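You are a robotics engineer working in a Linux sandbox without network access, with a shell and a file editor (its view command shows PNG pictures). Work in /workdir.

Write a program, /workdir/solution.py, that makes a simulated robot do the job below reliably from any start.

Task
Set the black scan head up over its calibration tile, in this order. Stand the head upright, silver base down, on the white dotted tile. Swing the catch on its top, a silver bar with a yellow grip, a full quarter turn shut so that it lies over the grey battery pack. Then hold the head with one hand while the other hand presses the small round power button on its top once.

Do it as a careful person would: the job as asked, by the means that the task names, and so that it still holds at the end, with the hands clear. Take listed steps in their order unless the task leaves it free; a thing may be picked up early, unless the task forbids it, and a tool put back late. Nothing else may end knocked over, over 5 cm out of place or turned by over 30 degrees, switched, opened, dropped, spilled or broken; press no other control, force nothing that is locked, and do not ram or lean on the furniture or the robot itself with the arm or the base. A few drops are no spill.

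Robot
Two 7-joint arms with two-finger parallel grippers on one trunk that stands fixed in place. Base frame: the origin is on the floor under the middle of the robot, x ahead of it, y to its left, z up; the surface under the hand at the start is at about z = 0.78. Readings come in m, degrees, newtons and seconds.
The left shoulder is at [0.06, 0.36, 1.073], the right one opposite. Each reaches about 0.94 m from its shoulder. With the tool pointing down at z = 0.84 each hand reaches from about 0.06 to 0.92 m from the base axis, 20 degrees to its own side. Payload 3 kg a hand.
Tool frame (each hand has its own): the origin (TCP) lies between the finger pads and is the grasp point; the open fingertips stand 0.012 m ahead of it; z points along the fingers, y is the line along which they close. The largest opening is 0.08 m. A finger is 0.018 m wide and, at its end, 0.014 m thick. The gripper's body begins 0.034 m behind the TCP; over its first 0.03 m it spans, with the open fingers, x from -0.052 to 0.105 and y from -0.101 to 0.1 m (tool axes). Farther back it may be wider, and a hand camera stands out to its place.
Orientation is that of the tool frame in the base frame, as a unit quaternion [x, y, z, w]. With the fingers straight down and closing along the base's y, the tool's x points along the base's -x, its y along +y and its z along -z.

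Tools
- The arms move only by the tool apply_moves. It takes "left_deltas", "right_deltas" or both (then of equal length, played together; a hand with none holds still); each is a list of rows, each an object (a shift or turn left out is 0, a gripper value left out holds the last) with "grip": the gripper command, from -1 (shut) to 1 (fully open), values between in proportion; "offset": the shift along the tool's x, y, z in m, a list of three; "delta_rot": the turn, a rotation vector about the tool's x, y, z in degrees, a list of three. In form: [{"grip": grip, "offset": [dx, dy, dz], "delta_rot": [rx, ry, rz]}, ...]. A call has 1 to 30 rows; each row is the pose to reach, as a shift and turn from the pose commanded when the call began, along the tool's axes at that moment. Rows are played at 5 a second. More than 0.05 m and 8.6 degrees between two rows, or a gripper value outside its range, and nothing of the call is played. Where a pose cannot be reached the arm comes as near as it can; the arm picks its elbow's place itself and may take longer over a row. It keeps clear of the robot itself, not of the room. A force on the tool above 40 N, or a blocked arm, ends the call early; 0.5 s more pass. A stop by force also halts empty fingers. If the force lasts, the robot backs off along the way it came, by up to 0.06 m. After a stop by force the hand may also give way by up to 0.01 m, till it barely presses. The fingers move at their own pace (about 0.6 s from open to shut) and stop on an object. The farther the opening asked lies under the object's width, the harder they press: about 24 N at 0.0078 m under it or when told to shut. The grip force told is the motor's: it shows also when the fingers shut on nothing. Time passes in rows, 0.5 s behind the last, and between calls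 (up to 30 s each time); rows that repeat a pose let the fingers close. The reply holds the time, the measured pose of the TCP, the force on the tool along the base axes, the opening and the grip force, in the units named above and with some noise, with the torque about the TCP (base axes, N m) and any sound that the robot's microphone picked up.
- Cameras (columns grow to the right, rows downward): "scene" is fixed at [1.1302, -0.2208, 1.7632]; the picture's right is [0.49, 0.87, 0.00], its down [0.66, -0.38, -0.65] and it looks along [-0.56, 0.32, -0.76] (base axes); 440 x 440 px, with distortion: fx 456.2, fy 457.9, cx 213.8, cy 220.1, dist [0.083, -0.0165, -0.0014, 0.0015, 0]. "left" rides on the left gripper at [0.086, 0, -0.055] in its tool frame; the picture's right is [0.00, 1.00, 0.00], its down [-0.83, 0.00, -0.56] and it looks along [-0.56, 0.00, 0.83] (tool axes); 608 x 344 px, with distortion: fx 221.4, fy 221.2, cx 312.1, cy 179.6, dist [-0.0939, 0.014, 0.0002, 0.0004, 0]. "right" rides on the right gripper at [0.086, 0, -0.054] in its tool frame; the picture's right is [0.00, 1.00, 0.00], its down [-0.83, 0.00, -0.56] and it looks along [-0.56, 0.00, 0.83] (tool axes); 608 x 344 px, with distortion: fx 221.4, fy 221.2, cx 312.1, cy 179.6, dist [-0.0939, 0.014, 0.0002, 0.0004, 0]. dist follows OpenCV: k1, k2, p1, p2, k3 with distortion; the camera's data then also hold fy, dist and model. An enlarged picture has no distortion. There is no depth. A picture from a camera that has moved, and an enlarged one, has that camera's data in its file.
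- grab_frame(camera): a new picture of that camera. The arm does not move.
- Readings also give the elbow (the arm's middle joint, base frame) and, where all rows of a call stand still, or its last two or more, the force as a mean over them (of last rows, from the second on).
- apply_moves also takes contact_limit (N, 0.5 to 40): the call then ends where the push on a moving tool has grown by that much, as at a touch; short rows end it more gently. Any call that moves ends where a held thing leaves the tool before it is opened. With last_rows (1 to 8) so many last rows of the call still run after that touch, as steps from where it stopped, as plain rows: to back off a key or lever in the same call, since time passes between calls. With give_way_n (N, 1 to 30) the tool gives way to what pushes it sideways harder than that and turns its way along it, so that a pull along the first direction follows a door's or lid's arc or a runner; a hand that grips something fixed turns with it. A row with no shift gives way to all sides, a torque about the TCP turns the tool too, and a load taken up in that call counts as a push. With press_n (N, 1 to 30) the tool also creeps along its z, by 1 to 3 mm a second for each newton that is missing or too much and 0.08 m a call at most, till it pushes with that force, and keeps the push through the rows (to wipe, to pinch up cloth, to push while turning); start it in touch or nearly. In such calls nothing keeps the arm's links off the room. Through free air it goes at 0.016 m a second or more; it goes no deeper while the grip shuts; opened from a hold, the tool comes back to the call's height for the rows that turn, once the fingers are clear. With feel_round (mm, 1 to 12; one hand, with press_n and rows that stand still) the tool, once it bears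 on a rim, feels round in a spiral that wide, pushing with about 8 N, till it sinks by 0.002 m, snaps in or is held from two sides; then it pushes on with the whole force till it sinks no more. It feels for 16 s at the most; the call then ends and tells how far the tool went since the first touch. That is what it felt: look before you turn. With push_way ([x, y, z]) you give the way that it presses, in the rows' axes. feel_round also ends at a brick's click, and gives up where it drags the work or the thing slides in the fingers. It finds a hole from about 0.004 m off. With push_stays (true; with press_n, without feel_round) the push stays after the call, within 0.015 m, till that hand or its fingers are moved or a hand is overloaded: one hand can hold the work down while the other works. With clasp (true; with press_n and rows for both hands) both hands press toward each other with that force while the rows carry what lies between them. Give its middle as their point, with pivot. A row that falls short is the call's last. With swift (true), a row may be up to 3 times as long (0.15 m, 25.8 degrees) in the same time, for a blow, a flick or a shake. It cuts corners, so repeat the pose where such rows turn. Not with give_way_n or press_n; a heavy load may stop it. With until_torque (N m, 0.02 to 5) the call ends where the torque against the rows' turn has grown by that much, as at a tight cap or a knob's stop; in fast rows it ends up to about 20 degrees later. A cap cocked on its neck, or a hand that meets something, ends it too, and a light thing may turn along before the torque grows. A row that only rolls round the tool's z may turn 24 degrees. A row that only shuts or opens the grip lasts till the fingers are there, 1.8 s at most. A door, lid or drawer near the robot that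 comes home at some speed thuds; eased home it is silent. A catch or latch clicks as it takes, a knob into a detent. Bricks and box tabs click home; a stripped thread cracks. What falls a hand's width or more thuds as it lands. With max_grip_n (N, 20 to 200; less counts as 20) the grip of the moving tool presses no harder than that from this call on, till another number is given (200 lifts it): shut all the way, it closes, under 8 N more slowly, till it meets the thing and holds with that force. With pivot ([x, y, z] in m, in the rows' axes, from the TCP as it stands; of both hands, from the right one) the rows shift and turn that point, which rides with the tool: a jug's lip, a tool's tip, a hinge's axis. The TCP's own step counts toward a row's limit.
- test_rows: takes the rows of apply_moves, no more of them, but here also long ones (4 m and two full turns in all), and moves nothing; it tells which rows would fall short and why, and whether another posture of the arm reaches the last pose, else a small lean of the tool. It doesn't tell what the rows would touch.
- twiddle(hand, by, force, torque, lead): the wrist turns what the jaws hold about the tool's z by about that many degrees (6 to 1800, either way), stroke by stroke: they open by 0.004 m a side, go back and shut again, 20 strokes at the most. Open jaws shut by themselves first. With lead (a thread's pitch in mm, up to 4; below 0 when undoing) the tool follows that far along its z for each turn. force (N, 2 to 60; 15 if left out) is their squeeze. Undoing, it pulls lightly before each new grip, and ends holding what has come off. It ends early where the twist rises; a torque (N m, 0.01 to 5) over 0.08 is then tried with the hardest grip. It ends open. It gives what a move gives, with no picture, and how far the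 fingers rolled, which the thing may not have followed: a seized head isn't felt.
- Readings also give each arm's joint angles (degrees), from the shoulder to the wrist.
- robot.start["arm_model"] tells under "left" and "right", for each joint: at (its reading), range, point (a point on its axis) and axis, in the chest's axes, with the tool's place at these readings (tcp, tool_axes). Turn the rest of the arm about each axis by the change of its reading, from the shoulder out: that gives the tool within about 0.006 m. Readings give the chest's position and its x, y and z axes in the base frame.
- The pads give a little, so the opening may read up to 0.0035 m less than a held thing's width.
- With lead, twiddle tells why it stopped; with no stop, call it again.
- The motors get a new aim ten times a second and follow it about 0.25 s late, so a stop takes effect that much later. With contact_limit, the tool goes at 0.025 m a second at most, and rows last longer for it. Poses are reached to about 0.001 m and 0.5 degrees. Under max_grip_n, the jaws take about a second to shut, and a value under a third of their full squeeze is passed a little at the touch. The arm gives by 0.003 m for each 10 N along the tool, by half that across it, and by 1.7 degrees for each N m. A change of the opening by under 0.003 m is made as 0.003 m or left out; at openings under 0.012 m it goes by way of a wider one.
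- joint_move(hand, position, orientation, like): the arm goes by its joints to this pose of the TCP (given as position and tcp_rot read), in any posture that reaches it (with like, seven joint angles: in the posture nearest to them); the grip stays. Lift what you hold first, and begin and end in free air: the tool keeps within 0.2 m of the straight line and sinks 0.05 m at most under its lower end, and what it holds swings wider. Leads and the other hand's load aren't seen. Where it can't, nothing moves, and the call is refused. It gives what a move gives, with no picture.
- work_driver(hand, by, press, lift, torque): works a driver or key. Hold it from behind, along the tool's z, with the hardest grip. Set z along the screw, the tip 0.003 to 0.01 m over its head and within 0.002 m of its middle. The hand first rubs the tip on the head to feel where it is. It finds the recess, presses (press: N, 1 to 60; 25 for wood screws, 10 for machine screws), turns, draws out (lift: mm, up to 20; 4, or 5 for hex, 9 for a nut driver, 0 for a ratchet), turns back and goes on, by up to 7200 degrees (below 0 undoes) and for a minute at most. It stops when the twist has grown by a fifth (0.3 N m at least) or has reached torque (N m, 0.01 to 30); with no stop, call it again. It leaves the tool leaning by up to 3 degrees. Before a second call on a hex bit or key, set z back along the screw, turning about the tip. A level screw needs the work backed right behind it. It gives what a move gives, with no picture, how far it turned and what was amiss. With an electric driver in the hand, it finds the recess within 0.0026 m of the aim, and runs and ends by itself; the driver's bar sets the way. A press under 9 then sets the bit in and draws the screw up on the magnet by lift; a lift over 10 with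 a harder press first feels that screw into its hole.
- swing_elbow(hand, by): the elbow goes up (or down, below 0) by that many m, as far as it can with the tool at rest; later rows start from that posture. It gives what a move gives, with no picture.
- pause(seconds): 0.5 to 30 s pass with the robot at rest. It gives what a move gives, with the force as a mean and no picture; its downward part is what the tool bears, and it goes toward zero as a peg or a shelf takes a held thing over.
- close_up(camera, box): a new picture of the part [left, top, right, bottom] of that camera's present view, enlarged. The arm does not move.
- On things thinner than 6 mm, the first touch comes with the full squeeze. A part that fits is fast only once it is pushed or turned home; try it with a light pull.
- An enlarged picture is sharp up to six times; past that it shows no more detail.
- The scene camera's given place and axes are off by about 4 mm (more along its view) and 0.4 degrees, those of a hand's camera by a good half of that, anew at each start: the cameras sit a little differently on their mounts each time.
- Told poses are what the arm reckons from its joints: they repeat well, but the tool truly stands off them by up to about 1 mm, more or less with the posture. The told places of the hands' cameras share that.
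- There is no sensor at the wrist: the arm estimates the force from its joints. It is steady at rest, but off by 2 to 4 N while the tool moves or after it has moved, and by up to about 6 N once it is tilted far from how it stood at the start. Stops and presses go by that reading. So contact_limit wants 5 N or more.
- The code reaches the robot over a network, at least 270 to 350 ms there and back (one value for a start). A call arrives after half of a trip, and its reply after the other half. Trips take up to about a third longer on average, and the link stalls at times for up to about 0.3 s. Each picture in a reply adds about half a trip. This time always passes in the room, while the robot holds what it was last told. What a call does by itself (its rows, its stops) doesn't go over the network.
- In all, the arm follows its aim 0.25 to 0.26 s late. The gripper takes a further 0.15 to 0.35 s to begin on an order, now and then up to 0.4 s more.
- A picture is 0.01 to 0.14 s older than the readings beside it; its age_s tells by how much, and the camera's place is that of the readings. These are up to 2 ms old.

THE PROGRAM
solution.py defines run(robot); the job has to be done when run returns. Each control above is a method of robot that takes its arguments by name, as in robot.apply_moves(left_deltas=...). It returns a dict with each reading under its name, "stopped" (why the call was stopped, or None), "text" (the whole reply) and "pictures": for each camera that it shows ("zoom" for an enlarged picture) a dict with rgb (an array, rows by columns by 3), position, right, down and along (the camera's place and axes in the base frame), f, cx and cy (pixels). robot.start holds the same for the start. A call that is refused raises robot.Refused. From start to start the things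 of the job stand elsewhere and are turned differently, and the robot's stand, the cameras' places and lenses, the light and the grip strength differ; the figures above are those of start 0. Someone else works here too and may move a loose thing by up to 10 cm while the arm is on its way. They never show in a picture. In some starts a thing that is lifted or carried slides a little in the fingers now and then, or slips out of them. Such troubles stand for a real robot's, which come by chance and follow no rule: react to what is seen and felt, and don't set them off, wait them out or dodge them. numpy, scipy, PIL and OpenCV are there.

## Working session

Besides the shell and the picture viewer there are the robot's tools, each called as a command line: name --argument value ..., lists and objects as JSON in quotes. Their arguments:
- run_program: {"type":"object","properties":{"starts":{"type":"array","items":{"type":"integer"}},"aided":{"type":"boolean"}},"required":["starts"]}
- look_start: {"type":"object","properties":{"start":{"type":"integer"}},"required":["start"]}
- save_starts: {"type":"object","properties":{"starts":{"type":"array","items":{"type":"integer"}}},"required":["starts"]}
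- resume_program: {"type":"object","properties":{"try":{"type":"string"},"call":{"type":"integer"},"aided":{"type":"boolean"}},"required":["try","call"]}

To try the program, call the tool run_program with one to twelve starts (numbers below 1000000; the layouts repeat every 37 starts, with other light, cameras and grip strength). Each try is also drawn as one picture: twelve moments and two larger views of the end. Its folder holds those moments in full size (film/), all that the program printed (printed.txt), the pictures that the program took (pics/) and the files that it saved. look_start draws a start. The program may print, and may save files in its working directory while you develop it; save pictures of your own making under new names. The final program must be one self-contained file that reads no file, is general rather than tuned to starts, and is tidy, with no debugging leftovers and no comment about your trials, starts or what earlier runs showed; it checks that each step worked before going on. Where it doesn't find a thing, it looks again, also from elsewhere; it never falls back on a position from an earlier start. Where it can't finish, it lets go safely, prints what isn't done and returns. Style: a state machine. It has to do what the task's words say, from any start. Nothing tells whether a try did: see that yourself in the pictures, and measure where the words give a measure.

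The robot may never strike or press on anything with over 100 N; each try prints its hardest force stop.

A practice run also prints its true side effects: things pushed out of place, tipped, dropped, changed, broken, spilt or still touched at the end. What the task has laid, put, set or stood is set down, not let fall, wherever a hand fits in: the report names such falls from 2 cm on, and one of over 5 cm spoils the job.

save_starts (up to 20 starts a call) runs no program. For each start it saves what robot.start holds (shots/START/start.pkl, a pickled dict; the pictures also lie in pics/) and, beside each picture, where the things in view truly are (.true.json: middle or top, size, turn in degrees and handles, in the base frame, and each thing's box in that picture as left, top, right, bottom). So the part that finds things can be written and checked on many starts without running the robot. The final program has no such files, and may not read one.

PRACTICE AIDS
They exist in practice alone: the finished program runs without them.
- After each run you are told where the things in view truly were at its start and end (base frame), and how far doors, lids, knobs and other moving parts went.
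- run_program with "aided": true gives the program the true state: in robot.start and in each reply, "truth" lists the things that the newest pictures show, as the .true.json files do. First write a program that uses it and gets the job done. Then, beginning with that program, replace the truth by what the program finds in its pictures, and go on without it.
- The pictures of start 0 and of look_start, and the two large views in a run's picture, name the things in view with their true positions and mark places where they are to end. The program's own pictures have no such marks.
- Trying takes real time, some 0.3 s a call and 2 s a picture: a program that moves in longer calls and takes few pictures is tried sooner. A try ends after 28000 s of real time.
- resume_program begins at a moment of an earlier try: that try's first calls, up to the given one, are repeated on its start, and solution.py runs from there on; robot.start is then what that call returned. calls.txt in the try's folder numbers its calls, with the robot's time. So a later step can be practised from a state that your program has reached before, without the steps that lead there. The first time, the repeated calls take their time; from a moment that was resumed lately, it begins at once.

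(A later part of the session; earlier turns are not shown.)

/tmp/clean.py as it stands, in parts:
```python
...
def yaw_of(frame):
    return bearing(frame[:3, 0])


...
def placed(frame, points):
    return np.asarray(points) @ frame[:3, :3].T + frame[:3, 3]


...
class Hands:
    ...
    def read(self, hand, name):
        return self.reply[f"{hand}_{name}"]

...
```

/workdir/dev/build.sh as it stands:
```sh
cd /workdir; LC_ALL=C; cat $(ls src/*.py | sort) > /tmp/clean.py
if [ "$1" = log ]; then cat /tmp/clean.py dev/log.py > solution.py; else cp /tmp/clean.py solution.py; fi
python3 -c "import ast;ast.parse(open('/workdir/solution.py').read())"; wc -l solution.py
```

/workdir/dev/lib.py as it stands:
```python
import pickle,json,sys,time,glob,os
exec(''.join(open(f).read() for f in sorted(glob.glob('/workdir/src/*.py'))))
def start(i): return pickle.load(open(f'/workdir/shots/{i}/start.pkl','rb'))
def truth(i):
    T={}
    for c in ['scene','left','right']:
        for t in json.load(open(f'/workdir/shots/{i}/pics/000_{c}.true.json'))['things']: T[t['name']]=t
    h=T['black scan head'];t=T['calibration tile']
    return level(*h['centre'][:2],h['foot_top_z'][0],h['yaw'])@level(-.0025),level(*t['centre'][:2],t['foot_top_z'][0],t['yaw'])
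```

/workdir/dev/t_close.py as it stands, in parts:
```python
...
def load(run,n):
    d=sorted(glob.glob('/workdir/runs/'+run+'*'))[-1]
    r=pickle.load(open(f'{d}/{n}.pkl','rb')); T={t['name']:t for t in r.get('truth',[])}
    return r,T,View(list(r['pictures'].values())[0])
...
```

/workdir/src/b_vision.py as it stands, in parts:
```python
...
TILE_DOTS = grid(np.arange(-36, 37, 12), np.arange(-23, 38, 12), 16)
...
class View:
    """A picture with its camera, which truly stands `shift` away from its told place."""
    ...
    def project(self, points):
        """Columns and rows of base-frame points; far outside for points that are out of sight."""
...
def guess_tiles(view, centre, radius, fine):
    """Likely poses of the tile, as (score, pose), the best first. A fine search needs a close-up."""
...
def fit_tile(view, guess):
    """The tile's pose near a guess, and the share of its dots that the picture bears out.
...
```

```bash
cd /workdir && python3 - <<'EOF'
exec(open('/workdir/dev/lib.py').read())
r=pickle.load(open('/workdir/runs/055_start9/p047.pkl','rb'))
print([ (t['name'],t['centre'],t.get('yaw')) for t in r.get('truth',[]) if t['name'] in('calibration tile','black scan head')]); print(truth(9)[1][:2,3])
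v=View(r['pictures']['zoom']); g=guess_tiles(v,np.array([.73,.13,.78]),0.03,True); T,s=fit_tile(v,g[0][1]); print(T[:2,3],yaw_of(T),s)
im=v.rgb[...,::-1].astype(np.uint8).copy(); im=cv2.resize(im,None,fx=2,fy=2)
for p in v.project(placed(T,TILE_DOTS)): cv2.circle(im,tuple((p*2).astype(int)),3,(0,0,255),1)
cv2.imwrite('/workdir/dev/v.png',im)
EOF
sed -n 1,30p runs/055_start9/log.txt
```

```text
[('black scan head', [0.649, 0.051, 0.877], 76.0), ('calibration tile', [0.729, 0.13, 0.788], -101.0)]
[0.728 0.129]
[0.73045493 0.13044766] -101.06834161650187 0.7435897435897436
0 survey  t=0 real 0
1   tile left ('d0.55', '0,-1,0 -0.1')
2   tile right ('d0.74', '-4,1,0 -0.2')
3   head left None (0, 90.0)
4   head right ('d0.63', '3,2,0 -0.3', 'tilt 0', 86.0, True) (0, 90.0)
4 carry_head ('left', 1.0) t=0 real 7
9   head left ('d0.33', '-0,-0,0 -0.2', 'tilt 0', 90.0, True) (0, 90.0)
11   head left ('d0.26', '1,-0,0 -0.1', 'tilt 0', 90.0, True) (0, 90.0)
16   held True [  9.5   0.4 128.2] tilt 0.4 ('1,0,2 -0.3', 1) 34.0
18   tile left None
20   tile right ('d0.87', '-1,-1,-0 -0.3')
21   held True [  9.7   0.2 128.7] tilt 0.5 ('1,-0,2 0.3', 0) 34.2
26   TROUBLE injected drop
26 recover  t=35 real 50
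30   held False [  9.7   0.2 128.7] tilt 0.3 ('34,-1,38 1.7', 13) 33.6
35 survey  t=52 real 76
40   tile left None
42   tile right None
43   tile scene ('d1.28', '-0,1,-0 0.6')
47   head left None (12, 90.0)
50   head right ('d0.88', '-20,-1,9 -5.3', 'tilt 0', 90.0, None) (12, 90.0)
50 carry_head ('left', 1.0) t=52 real 100
55   head left None (12, 90.0)
55   TROUBLE the head is not to be seen where it should be
55 recover  t=68 real 110
57 survey  t=73 real 116
62   tile left None
64   tile right None
65   tile scene ('d1.28', '-0,1,-0 0.6')
69   head left None (12, 90.0)
```

View /workdir/dev/v.png

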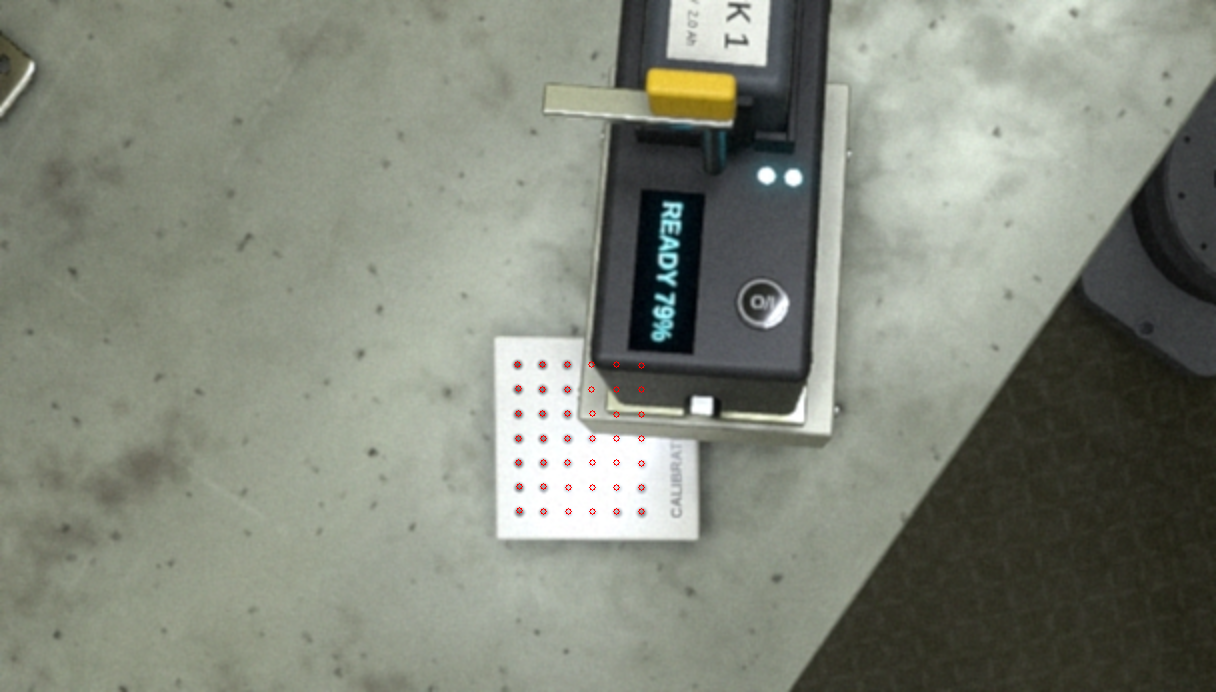

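```bash
cd /workdir && sh dev/build.sh log; awk 'length>120' /tmp/clean.py; rm -rf /tmp/src_079; cp -r src /tmp/src_079; md5sum /tmp/clean.py
```

```text
1822 solution.py
7cf2a1f6003ebf8e434e2f392fc1c9b4  /tmp/clean.py
```

run_program --starts '[366,367,368,369,370,372,373,374,375,376,377,381]'

```text
start 366: the program ran to its end; ended at 191 s after 98 calls; force stops 0; side effects: none; picture: runs/079_start366/film.png
truly, at the start (base frame, m): black scan head middle [0.754, -0.086, 0.868], turned -151.0 degrees; calibration tile middle [0.85, 0.065, 0.788], turned 54.0 degrees; pack catch lever middle [0.747, -0.076, 0.964], turned to 90.0 degrees (shut 0.0, open 90.0); scan head power button middle [0.721, -0.126, 0.923], slid to -0.0 (shut 0.0, open 0.002); wire brush middle [0.576, -0.371, 0.8], turned 139.0 degrees; battery pack middle [0.787, -0.068, 0.939], turned -151.0 degrees
truly, at the end (base frame, m): black scan head middle [0.85, 0.064, 0.884], turned -116.0 degrees; calibration tile middle [0.849, 0.064, 0.788], turned 64.0 degrees; pack catch lever middle [0.854, 0.074, 0.98], turned to 0.0 degrees (shut 0.0, open 90.0); scan head power button middle [0.846, 0.012, 0.939], slid to -0.0 (shut 0.0, open 0.002); battery pack middle [0.866, 0.098, 0.955], turned -116.0 degrees
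truly, parts that move: pack catch lever turns from 0 (shut) to 90 (open) degrees: 90 at the start, -0 to 90 on the way, 0 at the end; scan head power button slides from 0 (shut) to 2 (open) mm: -0 at the start, -0 to 1.5 on the way, -0 at the end; emergency stop button slides from 0 (shut) to 8 (open) mm: 0 at the start, 0 to 0 on the way, 0 at the end
Done: the head stands on the tile
Done: the catch is shut
Done: the power button was pressed
Done: the tile is in its place

start 367: the program ran to its end; ended at 238 s after 135 calls; force stops 1, the hardest at 40 N; side effects: none; picture: runs/079_start367/film.png
truly, at the start (base frame, m): black scan head middle [0.524, -0.005, 0.868], turned 71.0 degrees; calibration tile middle [0.791, 0.134, 0.788], turned -43.0 degrees; pack catch lever middle [0.536, -0.007, 0.964], turned to 90.0 degrees (shut 0.0, open 90.0); scan head power button middle [0.521, 0.047, 0.923], slid to -0.0 (shut 0.0, open 0.002); battery pack middle [0.511, -0.041, 0.939], turned 71.0 degrees
truly, at the end (base frame, m): black scan head middle [0.766, 0.142, 0.884], turned 94.0 degrees; calibration tile middle [0.767, 0.138, 0.788], turned -43.0 degrees; pack catch lever middle [0.767, 0.131, 0.98], turned to 0.0 degrees (shut 0.0, open 90.0); scan head power button middle [0.743, 0.189, 0.939], slid to -0.0 (shut 0.0, open 0.002); battery pack middle [0.769, 0.104, 0.955], turned 94.0 degrees
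truly, parts that move: pack catch lever turns from 0 (shut) to 90 (open) degrees: 90 at the start, -0 to 90 on the way, 0 at the end; scan head power button slides from 0 (shut) to 2 (open) mm: -0 at the start, -0 to 1.4 on the way, -0 at the end
carry_head: the left hand was stopped: stopped in row 5 (left hand): the force on the tool passed its limit at 40 N (the readings are from after the stop); the commanded pose is now the measured one
carry_head: the left hand was stopped: stopped in row 10 (left hand): the held thing left the tool; the commanded pose is now the measured one
Done: the head stands on the tile
Done: the catch is shut
Done: the power button was pressed
Done: the tile is in its place

start 368: the program ran to its end; ended at 129 s after 70 calls; force stops 0; side effects: none; picture: runs/079_start368/film.png
truly, at the start (base frame, m): black scan head middle [0.464, -0.069, 0.868], turned -55.0 degrees; calibration tile middle [0.646, -0.014, 0.788], turned -98.0 degrees; pack catch lever middle [0.455, -0.077, 0.964], turned to 90.0 degrees (shut 0.0, open 90.0); scan head power button middle [0.507, -0.097, 0.923], slid to -0.0 (shut 0.0, open 0.002); battery pack middle [0.442, -0.037, 0.939], turned -55.0 degrees
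truly, at the end (base frame, m): black scan head middle [0.652, -0.017, 0.884], turned -83.0 degrees; calibration tile middle [0.647, -0.014, 0.788], turned -98.0 degrees; pack catch lever middle [0.65, -0.007, 0.98], turned to 0.0 degrees (shut 0.0, open 90.0); scan head power button middle [0.676, -0.063, 0.939], slid to -0.0 (shut 0.0, open 0.002); battery pack middle [0.647, 0.02, 0.955], turned -83.0 degrees
truly, parts that move: pack catch lever turns from 0 (shut) to 90 (open) degrees: 90 at the start, -0 to 90 on the way, 0 at the end; scan head power button slides from 0 (shut) to 2 (open) mm: -0 at the start, -0 to 1.5 on the way, -0 at the end
Done: the head stands on the tile
Done: the catch is shut
Done: the power button was pressed
Done: the tile is in its place

start 369: the program ran to its end; ended at 206 s after 103 calls; force stops 0; side effects: none; picture: runs/079_start369/film.png
truly, at the start (base frame, m): black scan head middle [0.6, 0.034, 0.868], turned 18.0 degrees; calibration tile middle [0.848, -0.112, 0.788], turned -152.0 degrees; pack catch lever middle [0.605, 0.022, 0.964], turned to 90.0 degrees (shut 0.0, open 90.0); scan head power button middle [0.64, 0.067, 0.923], slid to -0.0 (shut 0.0, open 0.002); battery pack middle [0.564, 0.022, 0.939], turned 18.0 degrees
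truly, at the end (base frame, m): black scan head middle [0.849, -0.113, 0.884], turned 103.0 degrees; calibration tile middle [0.849, -0.112, 0.788], turned -168.0 degrees; pack catch lever middle [0.852, -0.124, 0.98], turned to 0.0 degrees (shut 0.0, open 90.0); scan head power button middle [0.82, -0.07, 0.939], slid to -0.0 (shut 0.0, open 0.002); battery pack middle [0.857, -0.15, 0.955], turned 103.0 degrees; wire brush middle [0.647, -0.371, 0.8], turned 139.0 degrees; marker pen middle [0.742, -0.318, 0.789], turned 147.0 degrees
truly, parts that move: pack catch lever turns from 0 (shut) to 90 (open) degrees: 90 at the start, -0 to 90 on the way, 0 at the end; scan head power button slides from 0 (shut) to 2 (open) mm: -0 at the start, -0 to 1.5 on the way, -0 at the end
Done: the head stands on the tile
Done: the catch is shut
Done: the power button was pressed
Done: the tile is in its place

start 370: the program ran to its end; ended at 199 s after 104 calls; force stops 0; side effects: none; picture: runs/079_start370/film.png
truly, at the start (base frame, m): black scan head middle [0.546, -0.068, 0.868], turned 75.0 degrees; calibration tile middle [0.876, 0.257, 0.788], turned 77.0 degrees; pack catch lever middle [0.558, -0.07, 0.964], turned to 90.0 degrees (shut 0.0, open 90.0); scan head power button middle [0.54, -0.016, 0.923], slid to -0.0 (shut 0.0, open 0.002); battery pack middle [0.536, -0.104, 0.939], turned 75.0 degrees
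truly, at the end (base frame, m): black scan head middle [0.875, 0.255, 0.884], turned -90.0 degrees; calibration tile middle [0.875, 0.256, 0.788], turned 89.0 degrees; pack catch lever middle [0.876, 0.266, 0.98], turned to 0.0 degrees (shut 0.0, open 90.0); scan head power button middle [0.894, 0.206, 0.939], slid to -0.0 (shut 0.0, open 0.002); battery pack middle [0.876, 0.293, 0.955], turned -91.0 degrees
truly, parts that move: pack catch lever turns from 0 (shut) to 90 (open) degrees: 90 at the start, -0 to 90 on the way, 0 at the end; scan head power button slides from 0 (shut) to 2 (open) mm: -0 at the start, -0 to 1.5 on the way, -0 at the end
Done: the head stands on the tile
Done: the catch is shut
Done: the power button was pressed
Done: the tile is in its place

start 372: the program ran to its end; ended at 249 s after 140 calls; force stops 0; side effects: none; picture: runs/079_start372/film.png
truly, at the start (base frame, m): black scan head middle [0.52, 0.064, 0.868], turned -77.0 degrees; calibration tile middle [0.779, 0.351, 0.788], turned -55.0 degrees; pack catch lever middle [0.509, 0.059, 0.964], turned to 90.0 degrees (shut 0.0, open 90.0); scan head power button middle [0.55, 0.02, 0.923], slid to -0.0 (shut 0.0, open 0.002); battery pack middle [0.512, 0.101, 0.939], turned -77.0 degrees
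truly, at the end (base frame, m): black scan head middle [0.779, 0.351, 0.884], turned -44.0 degrees; calibration tile middle [0.779, 0.35, 0.788], turned -44.0 degrees; pack catch lever middle [0.771, 0.359, 0.98], turned to 0.0 degrees (shut 0.0, open 90.0); scan head power button middle [0.827, 0.331, 0.939], slid to -0.0 (shut 0.0, open 0.002); battery pack middle [0.751, 0.378, 0.955], turned -44.0 degrees
truly, parts that move: pack catch lever turns from 0 (shut) to 90 (open) degrees: 90 at the start, -0 to 90 on the way, 0 at the end; scan head power button slides from 0 (shut) to 2 (open) mm: -0 at the start, -0 to 1.5 on the way, -0 at the end
Done: the head stands on the tile
Done: the catch is shut
Done: the power button was pressed
Done: the tile is in its place

start 373: the program ran to its end; ended at 284 s after 140 calls; force stops 0; side effects: none; picture: runs/079_start373/film.png
truly, at the start (base frame, m): black scan head middle [0.387, 0.344, 0.868], turned 60.0 degrees; calibration tile middle [0.527, 0.894, 0.788], turned 179.0 degrees; pack catch lever middle [0.399, 0.339, 0.964], turned to 90.0 degrees (shut 0.0, open 90.0); scan head power button middle [0.395, 0.395, 0.923], slid to -0.0 (shut 0.0, open 0.002); battery pack middle [0.369, 0.311, 0.939], turned 60.0 degrees
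truly, at the end (base frame, m): black scan head middle [0.535, 0.892, 0.884], turned 1.0 degrees; calibration tile middle [0.534, 0.892, 0.788], turned 178.0 degrees; pack catch lever middle [0.524, 0.892, 0.98], turned to 0.0 degrees (shut 0.0, open 90.0); scan head power button middle [0.583, 0.911, 0.939], slid to -0.0 (shut 0.0, open 0.002); battery pack middle [0.497, 0.891, 0.955], turned 1.0 degrees
truly, parts that move: pack catch lever turns from 0 (shut) to 90 (open) degrees: 90 at the start, -0 to 90 on the way, 0 at the end; scan head power button slides from 0 (shut) to 2 (open) mm: -0 at the start, -0 to 1.5 on the way, -0 at the end; emergency stop button slides from 0 (shut) to 8 (open) mm: 0 at the start, 0 to 0 on the way, 0 at the end; far clamp lever turns from 0 (shut) to 90 (open) degrees: 0 at the start, 0 to 0 on the way, 0 at the end; reset button slides from 0 (shut) to 4 (open) mm: -0 at the start, -0 to -0 on the way, -0 at the end; near clamp arm turns from 0 (shut) to 55 (open) degrees: -0.3 at the start, -0.3 to -0.3 on the way, -0.3 at the end; hatch down button slides from 0 (shut) to 4 (open) mm: -0 at the start, -0 to -0 on the way, -0 at the end
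Done: the head stands on the tile
Done: the catch is shut
Done: the power button was pressed
Done: the tile is in its place

start 374: the program ran to its end; ended at 225 s after 114 calls; force stops 0; side effects: none; picture: runs/079_start374/film.png
truly, at the start (base frame, m): black scan head middle [0.769, -0.042, 0.868], turned -14.0 degrees; calibration tile middle [0.882, 0.156, 0.788], turned -65.0 degrees; pack catch lever middle [0.768, -0.055, 0.964], turned to 90.0 degrees (shut 0.0, open 90.0); scan head power button middle [0.821, -0.036, 0.923], slid to -0.0 (shut 0.0, open 0.002); battery pack middle [0.733, -0.033, 0.939], turned -14.0 degrees
truly, at the end (base frame, m): black scan head middle [0.884, 0.154, 0.884], turned -75.0 degrees; calibration tile middle [0.883, 0.152, 0.788], turned -76.0 degrees; pack catch lever middle [0.882, 0.165, 0.98], turned to 0.0 degrees (shut 0.0, open 90.0); scan head power button middle [0.915, 0.112, 0.939], slid to -0.0 (shut 0.0, open 0.002); battery pack middle [0.875, 0.191, 0.955], turned -75.0 degrees
truly, parts that move: pack catch lever turns from 0 (shut) to 90 (open) degrees: 90 at the start, -0 to 90 on the way, 0 at the end; scan head power button slides from 0 (shut) to 2 (open) mm: -0 at the start, -0 to 1.5 on the way, -0 at the end
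Done: the head stands on the tile
Done: the catch is shut
Done: the power button was pressed
Done: the tile is in its place

start 375: the program ran to its end; ended at 355 s after 191 calls; force stops 0; side effects: none; picture: runs/079_start375/film.png
truly, at the start (base frame, m): black scan head middle [0.646, 0.12, 0.868], turned 85.0 degrees; calibration tile middle [0.938, 0.095, 0.788], turned 136.0 degrees; pack catch lever middle [0.658, 0.12, 0.964], turned to 90.0 degrees (shut 0.0, open 90.0); scan head power button middle [0.631, 0.169, 0.923], slid to -0.0 (shut 0.0, open 0.002)
truly, at the end (base frame, m): black scan head middle [0.94, 0.098, 0.884], turned 56.0 degrees; calibration tile middle [0.938, 0.095, 0.788], turned 146.0 degrees; pack catch lever middle [0.934, 0.089, 0.98], turned to 0.1 degrees (shut 0.0, open 90.0); scan head power button middle [0.951, 0.149, 0.939], slid to -0.0 (shut 0.0, open 0.002); battery pack middle [0.919, 0.067, 0.955], turned 56.0 degrees
truly, parts that move: pack catch lever turns from 0 (shut) to 90 (open) degrees: 90 at the start, 0.1 to 90 on the way, 0.1 at the end; scan head power button slides from 0 (shut) to 2 (open) mm: -0 at the start, -0 to 1.5 on the way, -0 at the end; emergency stop button slides from 0 (shut) to 8 (open) mm: 0 at the start, 0 to 0 on the way, 0 at the end; reset button slides from 0 (shut) to 4 (open) mm: -0 at the start, -0 to -0 on the way, -0 at the end; hatch down button slides from 0 (shut) to 4 (open) mm: -0 at the start, -0 to -0 on the way, -0 at the end
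Done: the head stands on the tile
Done: the catch is shut
Done: the power button was pressed
Done: the tile is in its place

start 376: the program ran to its end; ended at 185 s after 102 calls; force stops 0; side effects: none; picture: runs/079_start376/film.png
truly, at the start (base frame, m): black scan head middle [0.509, -0.122, 0.868], turned 166.0 degrees; calibration tile middle [0.837, 0.259, 0.788], turned -82.0 degrees; pack catch lever middle [0.51, -0.109, 0.964], turned to 90.0 degrees (shut 0.0, open 90.0); scan head power button middle [0.457, -0.129, 0.923], slid to -0.0 (shut 0.0, open 0.002); battery pack middle [0.546, -0.131, 0.939], turned 166.0 degrees
truly, at the end (base frame, m): black scan head middle [0.837, 0.252, 0.884], turned -93.0 degrees; calibration tile middle [0.837, 0.258, 0.788], turned -93.0 degrees; pack catch lever middle [0.838, 0.263, 0.98], turned to 0.0 degrees (shut 0.0, open 90.0); scan head power button middle [0.854, 0.203, 0.939], slid to -0.0 (shut 0.0, open 0.002); battery pack middle [0.84, 0.29, 0.955], turned -93.0 degrees
truly, parts that move: pack catch lever turns from 0 (shut) to 90 (open) degrees: 90 at the start, 0 to 90 on the way, 0 at the end; scan head power button slides from 0 (shut) to 2 (open) mm: -0 at the start, -0 to 1.5 on the way, -0 at the end
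Done: the head stands on the tile
Done: the catch is shut
Done: the power button was pressed
Done: the tile is in its place

start 377: the program ran to its end; ended at 137 s after 70 calls; force stops 0; side effects: none; picture: runs/079_start377/film.png
truly, at the start (base frame, m): black scan head middle [0.47, -0.096, 0.868], turned -75.0 degrees; calibration tile middle [0.666, 0.122, 0.788], turned -21.0 degrees; pack catch lever middle [0.458, -0.1, 0.964], turned to 90.0 degrees (shut 0.0, open 90.0); scan head power button middle [0.501, -0.137, 0.923], slid to -0.0 (shut 0.0, open 0.002); battery pack middle [0.46, -0.059, 0.939], turned -75.0 degrees
truly, at the end (base frame, m): black scan head middle [0.665, 0.118, 0.884], turned -96.0 degrees; calibration tile middle [0.666, 0.122, 0.788], turned -21.0 degrees; pack catch lever middle [0.666, 0.129, 0.98], turned to 0.0 degrees (shut 0.0, open 90.0); scan head power button middle [0.679, 0.068, 0.939], slid to -0.0 (shut 0.0, open 0.002); battery pack middle [0.668, 0.156, 0.955], turned -96.0 degrees
truly, parts that move: pack catch lever turns from 0 (shut) to 90 (open) degrees: 90 at the start, -0 to 90 on the way, 0 at the end; scan head power button slides from 0 (shut) to 2 (open) mm: -0 at the start, -0 to 1.4 on the way, -0 at the end
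Done: the head stands on the tile
Done: the catch is shut
Done: the power button was pressed
Done: the tile is in its place

start 381: the program ran to its end; ended at 130 s after 69 calls; force stops 0; side effects: none; picture: runs/079_start381/film.png
truly, at the start (base frame, m): black scan head middle [0.691, -0.137, 0.868], turned -111.0 degrees; calibration tile middle [0.739, 0.141, 0.788], turned -18.0 degrees; pack catch lever middle [0.679, -0.134, 0.964], turned to 90.0 degrees (shut 0.0, open 90.0); scan head power button middle [0.692, -0.189, 0.923], slid to -0.0 (shut 0.0, open 0.002); battery pack middle [0.705, -0.101, 0.939], turned -111.0 degrees; wire brush middle [0.541, -0.407, 0.8], turned 139.0 degrees
truly, at the end (base frame, m): black scan head middle [0.739, 0.141, 0.884], turned -93.0 degrees; calibration tile middle [0.739, 0.141, 0.788], turned -18.0 degrees; pack catch lever middle [0.739, 0.152, 0.98], turned to -0.0 degrees (shut 0.0, open 90.0); scan head power button middle [0.756, 0.092, 0.939], slid to -0.0 (shut 0.0, open 0.002); battery pack middle [0.741, 0.179, 0.955], turned -93.0 degrees
truly, parts that move: pack catch lever turns from 0 (shut) to 90 (open) degrees: 90 at the start, -0 to 90 on the way, -0 at the end; scan head power button slides from 0 (shut) to 2 (open) mm: -0 at the start, -0 to 1.4 on the way, -0 at the end
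Done: the head stands on the tile
Done: the catch is shut
Done: the power button was pressed
Done: the tile is in its place
```

```bash
cd /workdir && for d in runs/079_*; do echo == $d; grep -E "HARD|NEAR|LOW|TROUBLE" $d/log.txt | cut -c1-200; done
```

```text
== runs/079_start366
== runs/079_start367
32   HARD apply_moves ['stops so far: 1, the hardest at 40 N']
32   TROUBLE the left hand was stopped: stopped in row 5 (left hand): the force on the tool passed its limit at 40 N (the readings are from after the stop); the commanded pose is now the measured one
59   TROUBLE the left hand was stopped: stopped in row 10 (left hand): the held thing left the tool; the commanded pose is now the measured one
== runs/079_start368
== runs/079_start369
== runs/079_start370
== runs/079_start372
== runs/079_start373
== runs/079_start374
== runs/079_start375
== runs/079_start376
== runs/079_start377
== runs/079_start381
```

```bash
cd /workdir && cp /tmp/clean.py solution.py; sed -n 8,60p runs/079_start367/log.txt | cut -c1-130; grep -A3 -E "^(30|32|33|34|35|59) " runs/079_start367/raw.txt | cut -c1-230 | grep -v "^--" | head -30; grep -c click runs/079_start367/raw.txt; grep heard runs/079_start367/raw.txt
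```

```text
19   tile left ('d0.31', array([0.766, 0.14 , 0.78 ]))
20 carry_head ('left', 1.0) t=35 real 53
24   head left ('d0.32', array([ 0.523, -0.006,  0.78 ]), 'tilt 0', 90.0, True) False
26   head left ('d0.26', array([ 0.522, -0.006,  0.78 ]), 'tilt 0', 90.0, True) False
31   held True [ 10.1  -0.5 128.3] tilt 0.9 False 35.7
32   HARD apply_moves ['stops so far: 1, the hardest at 40 N']
32   TROUBLE the left hand was stopped: stopped in row 5 (left hand): the force on the tool passed its limit at 40 N (the readings
32 recover  t=57 real 81
38 survey  t=69 real 95
43   tile left None
44   tile right ('d1.00', array([0.765, 0.137, 0.78 ]))
46   head left ('d0.46', array([0.544, 0.015, 0.78 ]), 'tilt 0', 88.0, True) False
46 carry_head ('left', 1.0) t=69 real 113
51   head left ('d0.32', array([0.543, 0.014, 0.78 ]), 'tilt 0', 88.0, True) False
53   head left ('d0.26', array([0.543, 0.014, 0.78 ]), 'tilt 0', 86.0, True) False
58   held True [ 8.30e+00 -1.00e-01  1.29e+02] tilt 0.9 False 36.0
59   TROUBLE the left hand was stopped: stopped in row 10 (left hand): the held thing left the tool; the commanded pose is now the
59 recover  t=101 real 143
65 survey  t=114 real 157
69   tile left ('d0.50', array([0.77 , 0.141, 0.78 ]))
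70   tile right ('d1.00', array([0.765, 0.137, 0.78 ]))
72   head left ('d0.47', array([0.586, 0.046, 0.78 ]), 'tilt 0', 90.0, True) False
72 carry_head ('left', 1.0) t=114 real 174
77   head left ('d0.32', array([0.586, 0.045, 0.78 ]), 'tilt 0', 90.0, True) False
79   head left ('d0.26', array([0.585, 0.045, 0.78 ]), 'tilt 0', 90.0, True) False
84   held True [ 10.8  -0.7 128.3] tilt 0.8 False 36.3
86   tile left None
88   tile right ('d0.89', array([0.769, 0.135, 0.78 ]))
89   held True [  9.4  -0.3 128.2] tilt 1.5 False 35.8
91   held True [  9.6  -0.7 128.5] tilt 2.7 False 35.9
95   held True [  9.6  -1.  129. ] tilt 2.2 False 35.8
100   head left ('d0.32', array([0.766, 0.141, 0.796]), 'tilt 0', 90.0, True) False
101 shut_catch  t=171 real 256
105   head left ('d0.34', array([0.767, 0.14 , 0.796]), 'tilt 0', 88.0, True) False
112   head left ('d0.34', array([0.765, 0.14 , 0.796]), 'tilt 0', 0.0, True) False
113 press_button  t=194 real 280
118   head right ('d0.34', array([0.765, 0.142, 0.796]), 'tilt 0', 0.0, True) False
120   head right ('d0.28', array([0.765, 0.141, 0.796]), 'tilt 0', 0.0, None) False
134   head right ('d0.34', array([0.765, 0.142, 0.796]), 'tilt 0', 0.0, False) False
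135 recover  t=238 real 337
30 apply_moves {'left_deltas': 3} stopped=None
    [('position', [0.526, 0.004, 0.9368]), ('ft_force', [1.6, 1.4, -18.9]), ('opening', 0.0739), ('grip_force', 35.7), ('joint angles', [-0.9, 18.0, 34.0, 123.0, 31.1, 39.4, 78.6])]
32 apply_moves {'left_deltas': 14} stopped=stopped in row 5 (left hand): the force on the tool passed its limit at 40 N (the readings are from after the stop); the commanded pose is now the measured one
    [('position', [0.5457, 0.0132, 0.9406]), ('ft_force', [2.8, 3.1, 2.0]), ('opening', 0.0772), ('grip_force', 0.0), ('joint angles', [-1.5, 19.1, 32.8, 120.8, 30.6, 40.5, 79.1])]
33 joint_move {'hand': 'right'} stopped=None
    [('position', [0.3604, -0.4696, 1.3732]), ('ft_force', [0.9, 1.5, -0.7]), ('opening', 0.0801), ('grip_force', 0.1), ('joint angles', [-10.8, -34.0, -5.3, 105.5, -2.9, 108.3, 3.8])]
34 apply_moves {'left_deltas': 2} stopped=None
    [('position', [0.5453, 0.0141, 0.9401]), ('ft_force', [1.9, 5.2, 4.2]), ('opening', 0.0801), ('grip_force', 0.1), ('joint angles', [-1.6, 19.1, 32.9, 121.0, 30.9, 40.3, 78.8])]
35 apply_moves {'left_deltas': 1, 'contact_limit': 7} stopped=None
    [('position', [0.5612, 0.0404, 0.9381]), ('ft_force', [1.5, 3.0, -0.5]), ('opening', 0.0801), ('grip_force', 0.0), ('joint angles', [-3.5, 19.4, 31.5, 120.1, 30.4, 42.3, 76.5])]
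36 apply_moves {'left_deltas': 2, 'contact_limit': 7} stopped=None
    [('position', [0.5697, 0.0683, 0.998]), ('ft_force', [-0.1, 2.1, -1.1]), ('opening', 0.0801), ('grip_force', 0.0), ('joint angles', [-6.5, 12.5, 30.6, 118.6, 31.1, 51.5, 76.5])]
59 apply_moves {'left_deltas': 10} stopped=stopped in row 10 (left hand): the held thing left the tool; the commanded pose is now the measured one
    [('position', [0.6018, 0.0532, 0.9379]), ('ft_force', [2.3, 2.2, 0.4]), ('opening', 0.0579), ('grip_force', 0.0), ('joint angles', [73.2, 34.0, -56.8, 111.4, 68.3, 65.1, 60.4])]
60 joint_move {'hand': 'right'} stopped=None
    [('position', [0.3604, -0.4695, 1.3733]), ('ft_force', [0.8, 0.6, -0.7]), ('opening', 0.0801), ('grip_force', 0.0), ('joint angles', [-10.7, -33.9, -5.3, 105.4, -3.0, 108.5, 4.0])]
3
    heard: click
    heard: click
    heard: click
```

```bash
cd /workdir && sh dev/build.sh; md5sum solution.py; python3 - <<'EOF'
import ast,re,collections
s=open('/workdir/solution.py').read(); t=ast.parse(s)
names=[n.name for n in ast.walk(t) if isinstance(n,(ast.FunctionDef,ast.ClassDef))]+[x.id for n in t.body if isinstance(n,ast.Assign) for tg in n.targets for x in ast.walk(tg) if isinstance(x,ast.Name)]
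c=collections.Counter(re.findall(r'\w+',s)); print('unused:',[n for n in names if c[n]<2]); print(re.findall(r'truth|open\(|pickle',s))
EOF
```

```text
1764 solution.py
7cf2a1f6003ebf8e434e2f392fc1c9b4  solution.py
unused: []
[]
```

run_program --starts '[378,379,380,382,383,384,385,386,388,389,390,391]'

```text
start 378: the program ran to its end; ended at 159 s after 82 calls; force stops 0; side effects: none; picture: runs/080_start378/film.png
truly, at the start (base frame, m): black scan head middle [0.641, 0.103, 0.868], turned 19.0 degrees; calibration tile middle [0.771, 0.268, 0.788], turned 28.0 degrees; pack catch lever middle [0.646, 0.092, 0.964], turned to 90.0 degrees (shut 0.0, open 90.0); scan head power button middle [0.68, 0.137, 0.923], slid to -0.0 (shut 0.0, open 0.002); battery pack middle [0.605, 0.09, 0.939], turned 19.0 degrees
truly, at the end (base frame, m): black scan head middle [0.775, 0.272, 0.884], turned 73.0 degrees; calibration tile middle [0.771, 0.268, 0.788], turned 28.0 degrees; pack catch lever middle [0.772, 0.261, 0.98], turned to 0.0 degrees (shut 0.0, open 90.0); scan head power button middle [0.771, 0.324, 0.939], slid to -0.0 (shut 0.0, open 0.002); battery pack middle [0.764, 0.236, 0.955], turned 73.0 degrees
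truly, parts that move: pack catch lever turns from 0 (shut) to 90 (open) degrees: 90 at the start, -0 to 90 on the way, 0 at the end; scan head power button slides from 0 (shut) to 2 (open) mm: -0 at the start, -0 to 1.5 on the way, -0 at the end
Done: the head stands on the tile
Done: the catch is shut
Done: the power button was pressed
Done: the tile is in its place

start 379: the program ran to its end; ended at 136 s after 69 calls; force stops 0; side effects: none; picture: runs/080_start379/film.png
truly, at the start (base frame, m): black scan head middle [0.506, -0.021, 0.868], turned 40.0 degrees; calibration tile middle [0.728, 0.129, 0.788], turned -101.0 degrees; pack catch lever middle [0.515, -0.03, 0.964], turned to 90.0 degrees (shut 0.0, open 90.0); scan head power button middle [0.531, 0.024, 0.923], slid to -0.0 (shut 0.0, open 0.002); battery pack middle [0.476, -0.046, 0.939], turned 40.0 degrees
truly, at the end (base frame, m): black scan head middle [0.732, 0.135, 0.884], turned 95.0 degrees; calibration tile middle [0.728, 0.13, 0.788], turned -101.0 degrees; pack catch lever middle [0.733, 0.124, 0.98], turned to 0.0 degrees (shut 0.0, open 90.0); scan head power button middle [0.708, 0.182, 0.939], slid to -0.0 (shut 0.0, open 0.002); battery pack middle [0.735, 0.097, 0.955], turned 95.0 degrees
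truly, parts that move: pack catch lever turns from 0 (shut) to 90 (open) degrees: 90 at the start, -0 to 90 on the way, 0 at the end; scan head power button slides from 0 (shut) to 2 (open) mm: -0 at the start, -0 to 1.5 on the way, -0 at the end
Done: the head stands on the tile
Done: the catch is shut
Done: the power button was pressed
Done: the tile is in its place

start 380: the program ran to its end; ended at 123 s after 68 calls; force stops 0; side effects: none; picture: runs/080_start380/film.png
truly, at the start (base frame, m): black scan head middle [0.604, -0.008, 0.868], turned 62.0 degrees; calibration tile middle [0.682, 0.199, 0.788], turned -56.0 degrees; pack catch lever middle [0.616, -0.013, 0.964], turned to 90.0 degrees (shut 0.0, open 90.0); scan head power button middle [0.61, 0.044, 0.923], slid to -0.0 (shut 0.0, open 0.002); battery pack middle [0.586, -0.042, 0.939], turned 62.0 degrees
truly, at the end (base frame, m): black scan head middle [0.685, 0.199, 0.884], turned 80.0 degrees; calibration tile middle [0.682, 0.199, 0.788], turned -56.0 degrees; pack catch lever middle [0.684, 0.188, 0.98], turned to 0.0 degrees (shut 0.0, open 90.0); scan head power button middle [0.675, 0.25, 0.939], slid to -0.0 (shut 0.0, open 0.002); battery pack middle [0.679, 0.162, 0.955], turned 80.0 degrees
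truly, parts that move: pack catch lever turns from 0 (shut) to 90 (open) degrees: 90 at the start, -0 to 90 on the way, 0 at the end; scan head power button slides from 0 (shut) to 2 (open) mm: -0 at the start, -0 to 1.5 on the way, -0 at the end
Done: the head stands on the tile
Done: the catch is shut
Done: the power button was pressed
Done: the tile is in its place

start 382: the program ran to its end; ended at 210 s after 113 calls; force stops 0; side effects: none; picture: runs/080_start382/film.png
truly, at the start (base frame, m): black scan head middle [0.502, 0.016, 0.868], turned 150.0 degrees; calibration tile middle [0.823, 0.168, 0.788], turned -165.0 degrees; pack catch lever middle [0.506, 0.027, 0.964], turned to 90.0 degrees (shut 0.0, open 90.0); scan head power button middle [0.45, 0.023, 0.923], slid to -0.0 (shut 0.0, open 0.002); battery pack middle [0.535, -0.003, 0.939], turned 150.0 degrees
truly, at the end (base frame, m): black scan head middle [0.822, 0.163, 0.884], turned -84.0 degrees; calibration tile middle [0.822, 0.167, 0.788], turned -174.0 degrees; pack catch lever middle [0.821, 0.174, 0.98], turned to 0.0 degrees (shut 0.0, open 90.0); scan head power button middle [0.846, 0.117, 0.939], slid to -0.0 (shut 0.0, open 0.002); battery pack middle [0.818, 0.201, 0.955], turned -84.0 degrees
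truly, parts that move: pack catch lever turns from 0 (shut) to 90 (open) degrees: 90 at the start, -0 to 90 on the way, 0 at the end; scan head power button slides from 0 (shut) to 2 (open) mm: -0 at the start, -0 to 1.4 on the way, -0 at the end
Done: the head stands on the tile
Done: the catch is shut
Done: the power button was pressed
Done: the tile is in its place

start 383: the program ran to its end; ended at 173 s after 90 calls; force stops 1, the hardest at 40 N; side effects: none; picture: runs/080_start383/film.png
truly, at the start (base frame, m): black scan head middle [0.479, -0.008, 0.868], turned -49.0 degrees; calibration tile middle [0.68, 0.235, 0.788], turned -53.0 degrees; pack catch lever middle [0.471, -0.017, 0.964], turned to 90.0 degrees (shut 0.0, open 90.0); scan head power button middle [0.525, -0.032, 0.923], slid to -0.0 (shut 0.0, open 0.002)
truly, at the end (base frame, m): black scan head middle [0.682, 0.232, 0.884], turned -97.0 degrees; calibration tile middle [0.68, 0.235, 0.788], turned -53.0 degrees; pack catch lever middle [0.683, 0.243, 0.98], turned to 0.0 degrees (shut 0.0, open 90.0); scan head power button middle [0.694, 0.182, 0.939], slid to -0.0 (shut 0.0, open 0.002); battery pack middle [0.687, 0.27, 0.955], turned -97.0 degrees
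truly, parts that move: pack catch lever turns from 0 (shut) to 90 (open) degrees: 90 at the start, -0 to 90 on the way, 0 at the end; scan head power button slides from 0 (shut) to 2 (open) mm: -0 at the start, -0 to 1.4 on the way, -0 at the end
carry_head: the right hand was stopped: stopped in row 3 (right hand): the force on the tool passed its limit at 40 N (the readings are from after the stop); the commanded pose is now the measured one
Done: the head stands on the tile
Done: the catch is shut
Done: the power button was pressed
Done: the tile is in its place

start 384: the program ran to its end; ended at 155 s after 83 calls; force stops 0; side effects: none; picture: runs/080_start384/film.png
truly, at the start (base frame, m): black scan head middle [0.744, -0.19, 0.868], turned -72.0 degrees; calibration tile middle [0.783, -0.005, 0.788], turned -50.0 degrees; pack catch lever middle [0.733, -0.196, 0.964], turned to 90.0 degrees (shut 0.0, open 90.0); scan head power button middle [0.777, -0.231, 0.923], slid to -0.0 (shut 0.0, open 0.002)
truly, at the end (base frame, m): black scan head middle [0.763, 0.005, 0.884], turned -81.0 degrees; calibration tile middle [0.762, 0.004, 0.788], turned -50.0 degrees; pack catch lever middle [0.762, 0.016, 0.98], turned to 0.0 degrees (shut 0.0, open 90.0); scan head power button middle [0.79, -0.04, 0.939], slid to -0.0 (shut 0.0, open 0.002); battery pack middle [0.757, 0.043, 0.955], turned -81.0 degrees
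truly, parts that move: pack catch lever turns from 0 (shut) to 90 (open) degrees: 90 at the start, -0 to 90 on the way, 0 at the end; scan head power button slides from 0 (shut) to 2 (open) mm: -0 at the start, -0 to 1.5 on the way, -0 at the end; emergency stop button slides from 0 (shut) to 8 (open) mm: 0 at the start, 0 to 0 on the way, 0 at the end; near clamp arm turns from 0 (shut) to 55 (open) degrees: -0.3 at the start, -0.3 to -0.3 on the way, -0.3 at the end
Done: the head stands on the tile
Done: the catch is shut
Done: the power button was pressed
Done: the tile is in its place

start 385: the program ran to its end; ended at 210 s after 111 calls; force stops 0; side effects: none; picture: runs/080_start385/film.png
truly, at the start (base frame, m): black scan head middle [0.737, -0.121, 0.868], turned 115.0 degrees; calibration tile middle [0.807, 0.059, 0.788], turned 82.0 degrees; pack catch lever middle [0.748, -0.114, 0.964], turned to 90.0 degrees (shut 0.0, open 90.0); scan head power button middle [0.699, -0.084, 0.923], slid to -0.0 (shut 0.0, open 0.002); battery pack middle [0.753, -0.155, 0.939], turned 115.0 degrees
truly, at the end (base frame, m): black scan head middle [0.781, 0.057, 0.884], turned 97.0 degrees; calibration tile middle [0.781, 0.056, 0.788], turned 82.0 degrees; pack catch lever middle [0.782, 0.046, 0.98], turned to 0.0 degrees (shut 0.0, open 90.0); scan head power button middle [0.756, 0.103, 0.939], slid to -0.0 (shut 0.0, open 0.002); battery pack middle [0.785, 0.02, 0.955], turned 97.0 degrees; marker pen middle [0.707, -0.283, 0.789], turned 147.0 degrees
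truly, parts that move: pack catch lever turns from 0 (shut) to 90 (open) degrees: 90 at the start, -0 to 90 on the way, 0 at the end; scan head power button slides from 0 (shut) to 2 (open) mm: -0 at the start, -0 to 1.5 on the way, -0 at the end; emergency stop button slides from 0 (shut) to 8 (open) mm: 0 at the start, 0 to 0 on the way, 0 at the end
Done: the head stands on the tile
Done: the catch is shut
Done: the power button was pressed
Done: the tile is in its place

start 386: the program ran to its end; ended at 207 s after 107 calls; force stops 0; side effects: none; picture: runs/080_start386/film.png
truly, at the start (base frame, m): black scan head middle [0.461, -0.078, 0.868], turned 65.0 degrees; calibration tile middle [0.881, 0.273, 0.788], turned -37.0 degrees; pack catch lever middle [0.473, -0.082, 0.964], turned to 90.0 degrees (shut 0.0, open 90.0); scan head power button middle [0.464, -0.026, 0.923], slid to -0.0 (shut 0.0, open 0.002); battery pack middle [0.445, -0.113, 0.939], turned 65.0 degrees
truly, at the end (base frame, m): black scan head middle [0.884, 0.273, 0.884], turned 125.0 degrees; calibration tile middle [0.884, 0.27, 0.788], turned -55.0 degrees; pack catch lever middle [0.89, 0.264, 0.98], turned to 0.0 degrees (shut 0.0, open 90.0); scan head power button middle [0.84, 0.302, 0.939], slid to -0.0 (shut 0.0, open 0.002); battery pack middle [0.906, 0.242, 0.955], turned 125.0 degrees
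truly, parts that move: pack catch lever turns from 0 (shut) to 90 (open) degrees: 90 at the start, -0 to 90 on the way, 0 at the end; scan head power button slides from 0 (shut) to 2 (open) mm: -0 at the start, -0 to 1.5 on the way, -0 at the end
Done: the head stands on the tile
Done: the catch is shut
Done: the power button was pressed
Done: the tile is in its place

start 388: the program ran to its end; ended at 171 s after 84 calls; force stops 0; side effects: none; picture: runs/080_start388/film.png
truly, at the start (base frame, m): black scan head middle [0.529, -0.209, 0.868], turned -111.0 degrees; calibration tile middle [0.74, 0.193, 0.788], turned -153.0 degrees; pack catch lever middle [0.517, -0.206, 0.964], turned to 90.0 degrees (shut 0.0, open 90.0); scan head power button middle [0.53, -0.261, 0.923], slid to -0.0 (shut 0.0, open 0.002); battery pack middle [0.543, -0.173, 0.939], turned -111.0 degrees
truly, at the end (base frame, m): black scan head middle [0.717, 0.174, 0.884], turned -92.0 degrees; calibration tile middle [0.722, 0.176, 0.788], turned -153.0 degrees; pack catch lever middle [0.717, 0.185, 0.98], turned to 0.0 degrees (shut 0.0, open 90.0); scan head power button middle [0.734, 0.125, 0.939], slid to -0.0 (shut 0.0, open 0.002); battery pack middle [0.719, 0.212, 0.955], turned -92.0 degrees; red thread cap middle [0.73, 0.359, 0.796], turned -83.0 degrees; welded bracket middle [0.725, 0.4, 0.815], turned -83.0 degrees
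truly, parts that move: pack catch lever turns from 0 (shut) to 90 (open) degrees: 90 at the start, -0 to 90 on the way, 0 at the end; scan head power button slides from 0 (shut) to 2 (open) mm: -0 at the start, -0 to 1.4 on the way, -0 at the end; reset button slides from 0 (shut) to 4 (open) mm: -0 at the start, -0 to -0 on the way, -0 at the end; emergency stop button slides from 0 (shut) to 8 (open) mm: 0 at the start, 0 to 0 on the way, 0 at the end; hatch down button slides from 0 (shut) to 4 (open) mm: -0 at the start, -0 to -0 on the way, -0 at the end; hatch up button slides from 0 (shut) to 4 (open) mm: -0 at the start, -0 to -0 on the way, -0 at the end; air supply valve turns from 0 (shut) to 90 (open) degrees: 90 at the start, 90 to 90 on the way, 90 at the end; near clamp lever turns from 0 (shut) to 90 (open) degrees: 0 at the start, 0 to 0 on the way, 0 at the end
Done: the head stands on the tile
Done: the catch is shut
Done: the power button was pressed
Done: the tile is in its place

start 389: the program ran to its end; ended at 172 s after 95 calls; force stops 0; side effects: none; picture: runs/080_start389/film.png
truly, at the start (base frame, m): black scan head middle [0.525, -0.025, 0.868], turned 19.0 degrees; calibration tile middle [0.728, 0.064, 0.788], turned -122.0 degrees; pack catch lever middle [0.53, -0.036, 0.964], turned to 90.0 degrees (shut 0.0, open 90.0); scan head power button middle [0.564, 0.01, 0.923], slid to -0.0 (shut 0.0, open 0.002); battery pack middle [0.489, -0.037, 0.939], turned 19.0 degrees
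truly, at the end (base frame, m): black scan head middle [0.726, 0.069, 0.884], turned 89.0 degrees; calibration tile middle [0.728, 0.064, 0.788], turned -122.0 degrees; pack catch lever middle [0.726, 0.058, 0.98], turned to 0.0 degrees (shut 0.0, open 90.0); scan head power button middle [0.708, 0.118, 0.939], slid to -0.0 (shut 0.0, open 0.002); battery pack middle [0.725, 0.031, 0.955], turned 89.0 degrees; marker pen middle [0.707, -0.283, 0.789], turned 147.0 degrees; wire brush middle [0.612, -0.336, 0.8], turned 139.0 degrees
truly, parts that move: pack catch lever turns from 0 (shut) to 90 (open) degrees: 90 at the start, -0 to 90 on the way, 0 at the end; scan head power button slides from 0 (shut) to 2 (open) mm: -0 at the start, -0 to 1.5 on the way, -0 at the end
Done: the head stands on the tile
Done: the catch is shut
Done: the power button was pressed
Done: the tile is in its place

start 390: the program ran to its end; ended at 441 s after 223 calls; force stops 0; side effects: none; picture: runs/080_start390/film.png
truly, at the start (base frame, m): black scan head middle [0.628, -0.065, 0.868], turned 31.0 degrees; calibration tile middle [0.931, -0.084, 0.788], turned -77.0 degrees; pack catch lever middle [0.635, -0.075, 0.964], turned to 90.0 degrees (shut 0.0, open 90.0); scan head power button middle [0.66, -0.024, 0.923], slid to -0.0 (shut 0.0, open 0.002); battery pack middle [0.595, -0.085, 0.939], turned 31.0 degrees
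truly, at the end (base frame, m): black scan head middle [0.947, -0.034, 0.884], turned 104.0 degrees; calibration tile middle [0.946, -0.034, 0.788], turned -77.0 degrees; pack catch lever middle [0.95, -0.044, 0.98], turned to 0.0 degrees (shut 0.0, open 90.0); scan head power button middle [0.917, 0.009, 0.939], slid to -0.0 (shut 0.0, open 0.002); battery pack middle [0.956, -0.07, 0.955], turned 104.0 degrees
truly, parts that move: pack catch lever turns from 0 (shut) to 90 (open) degrees: 90 at the start, -0 to 90 on the way, 0 at the end; scan head power button slides from 0 (shut) to 2 (open) mm: -0 at the start, -0 to 1.5 on the way, -0 at the end; emergency stop button slides from 0 (shut) to 8 (open) mm: 0 at the start, 0 to 0 on the way, 0 at the end; far clamp lever turns from 0 (shut) to 90 (open) degrees: 0 at the start, 0 to 0 on the way, 0 at the end; near clamp arm turns from 0 (shut) to 55 (open) degrees: -0.3 at the start, -0.3 to -0.3 on the way, -0.3 at the end; reset button slides from 0 (shut) to 4 (open) mm: -0 at the start, -0 to -0 on the way, -0 at the end; near clamp lever turns from 0 (shut) to 90 (open) degrees: 0 at the start, 0 to 0 on the way, 0 at the end
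drag_tile: the fingers did not meet the tile
carry_head: the left hand was stopped: stopped in row 7 (left hand): the held thing left the tool; the commanded pose is now the measured one
recover: the left hand is caught on the head
Done: the head stands on the tile
Done: the catch is shut
Done: the power button was pressed
Done: the tile is in its place

start 391: the program ran to its end; ended at 196 s after 99 calls; force stops 0; side effects: none; picture: runs/080_start391/film.png
truly, at the start (base frame, m): black scan head middle [0.529, -0.017, 0.868], turned -59.0 degrees; calibration tile middle [0.883, 0.013, 0.788], turned -64.0 degrees; pack catch lever middle [0.519, -0.024, 0.964], turned to 90.0 degrees (shut 0.0, open 90.0); scan head power button middle [0.57, -0.049, 0.923], slid to -0.0 (shut 0.0, open 0.002); battery pack middle [0.509, 0.016, 0.939], turned -59.0 degrees
truly, at the end (base frame, m): black scan head middle [0.884, 0.009, 0.884], turned -82.0 degrees; calibration tile middle [0.885, 0.014, 0.788], turned -82.0 degrees; pack catch lever middle [0.883, 0.02, 0.98], turned to 0.0 degrees (shut 0.0, open 90.0); scan head power button middle [0.91, -0.036, 0.939], slid to -0.0 (shut 0.0, open 0.002); battery pack middle [0.879, 0.047, 0.955], turned -82.0 degrees
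truly, parts that move: pack catch lever turns from 0 (shut) to 90 (open) degrees: 90 at the start, -0 to 90 on the way, 0 at the end; scan head power button slides from 0 (shut) to 2 (open) mm: -0 at the start, -0 to 1.5 on the way, -0 at the end; emergency stop button slides from 0 (shut) to 8 (open) mm: 0 at the start, 0 to 0 on the way, 0 at the end; reset button slides from 0 (shut) to 4 (open) mm: -0 at the start, -0 to -0 on the way, -0 at the end
Done: the head stands on the tile
Done: the catch is shut
Done: the power button was pressed
Done: the tile is in its place
```

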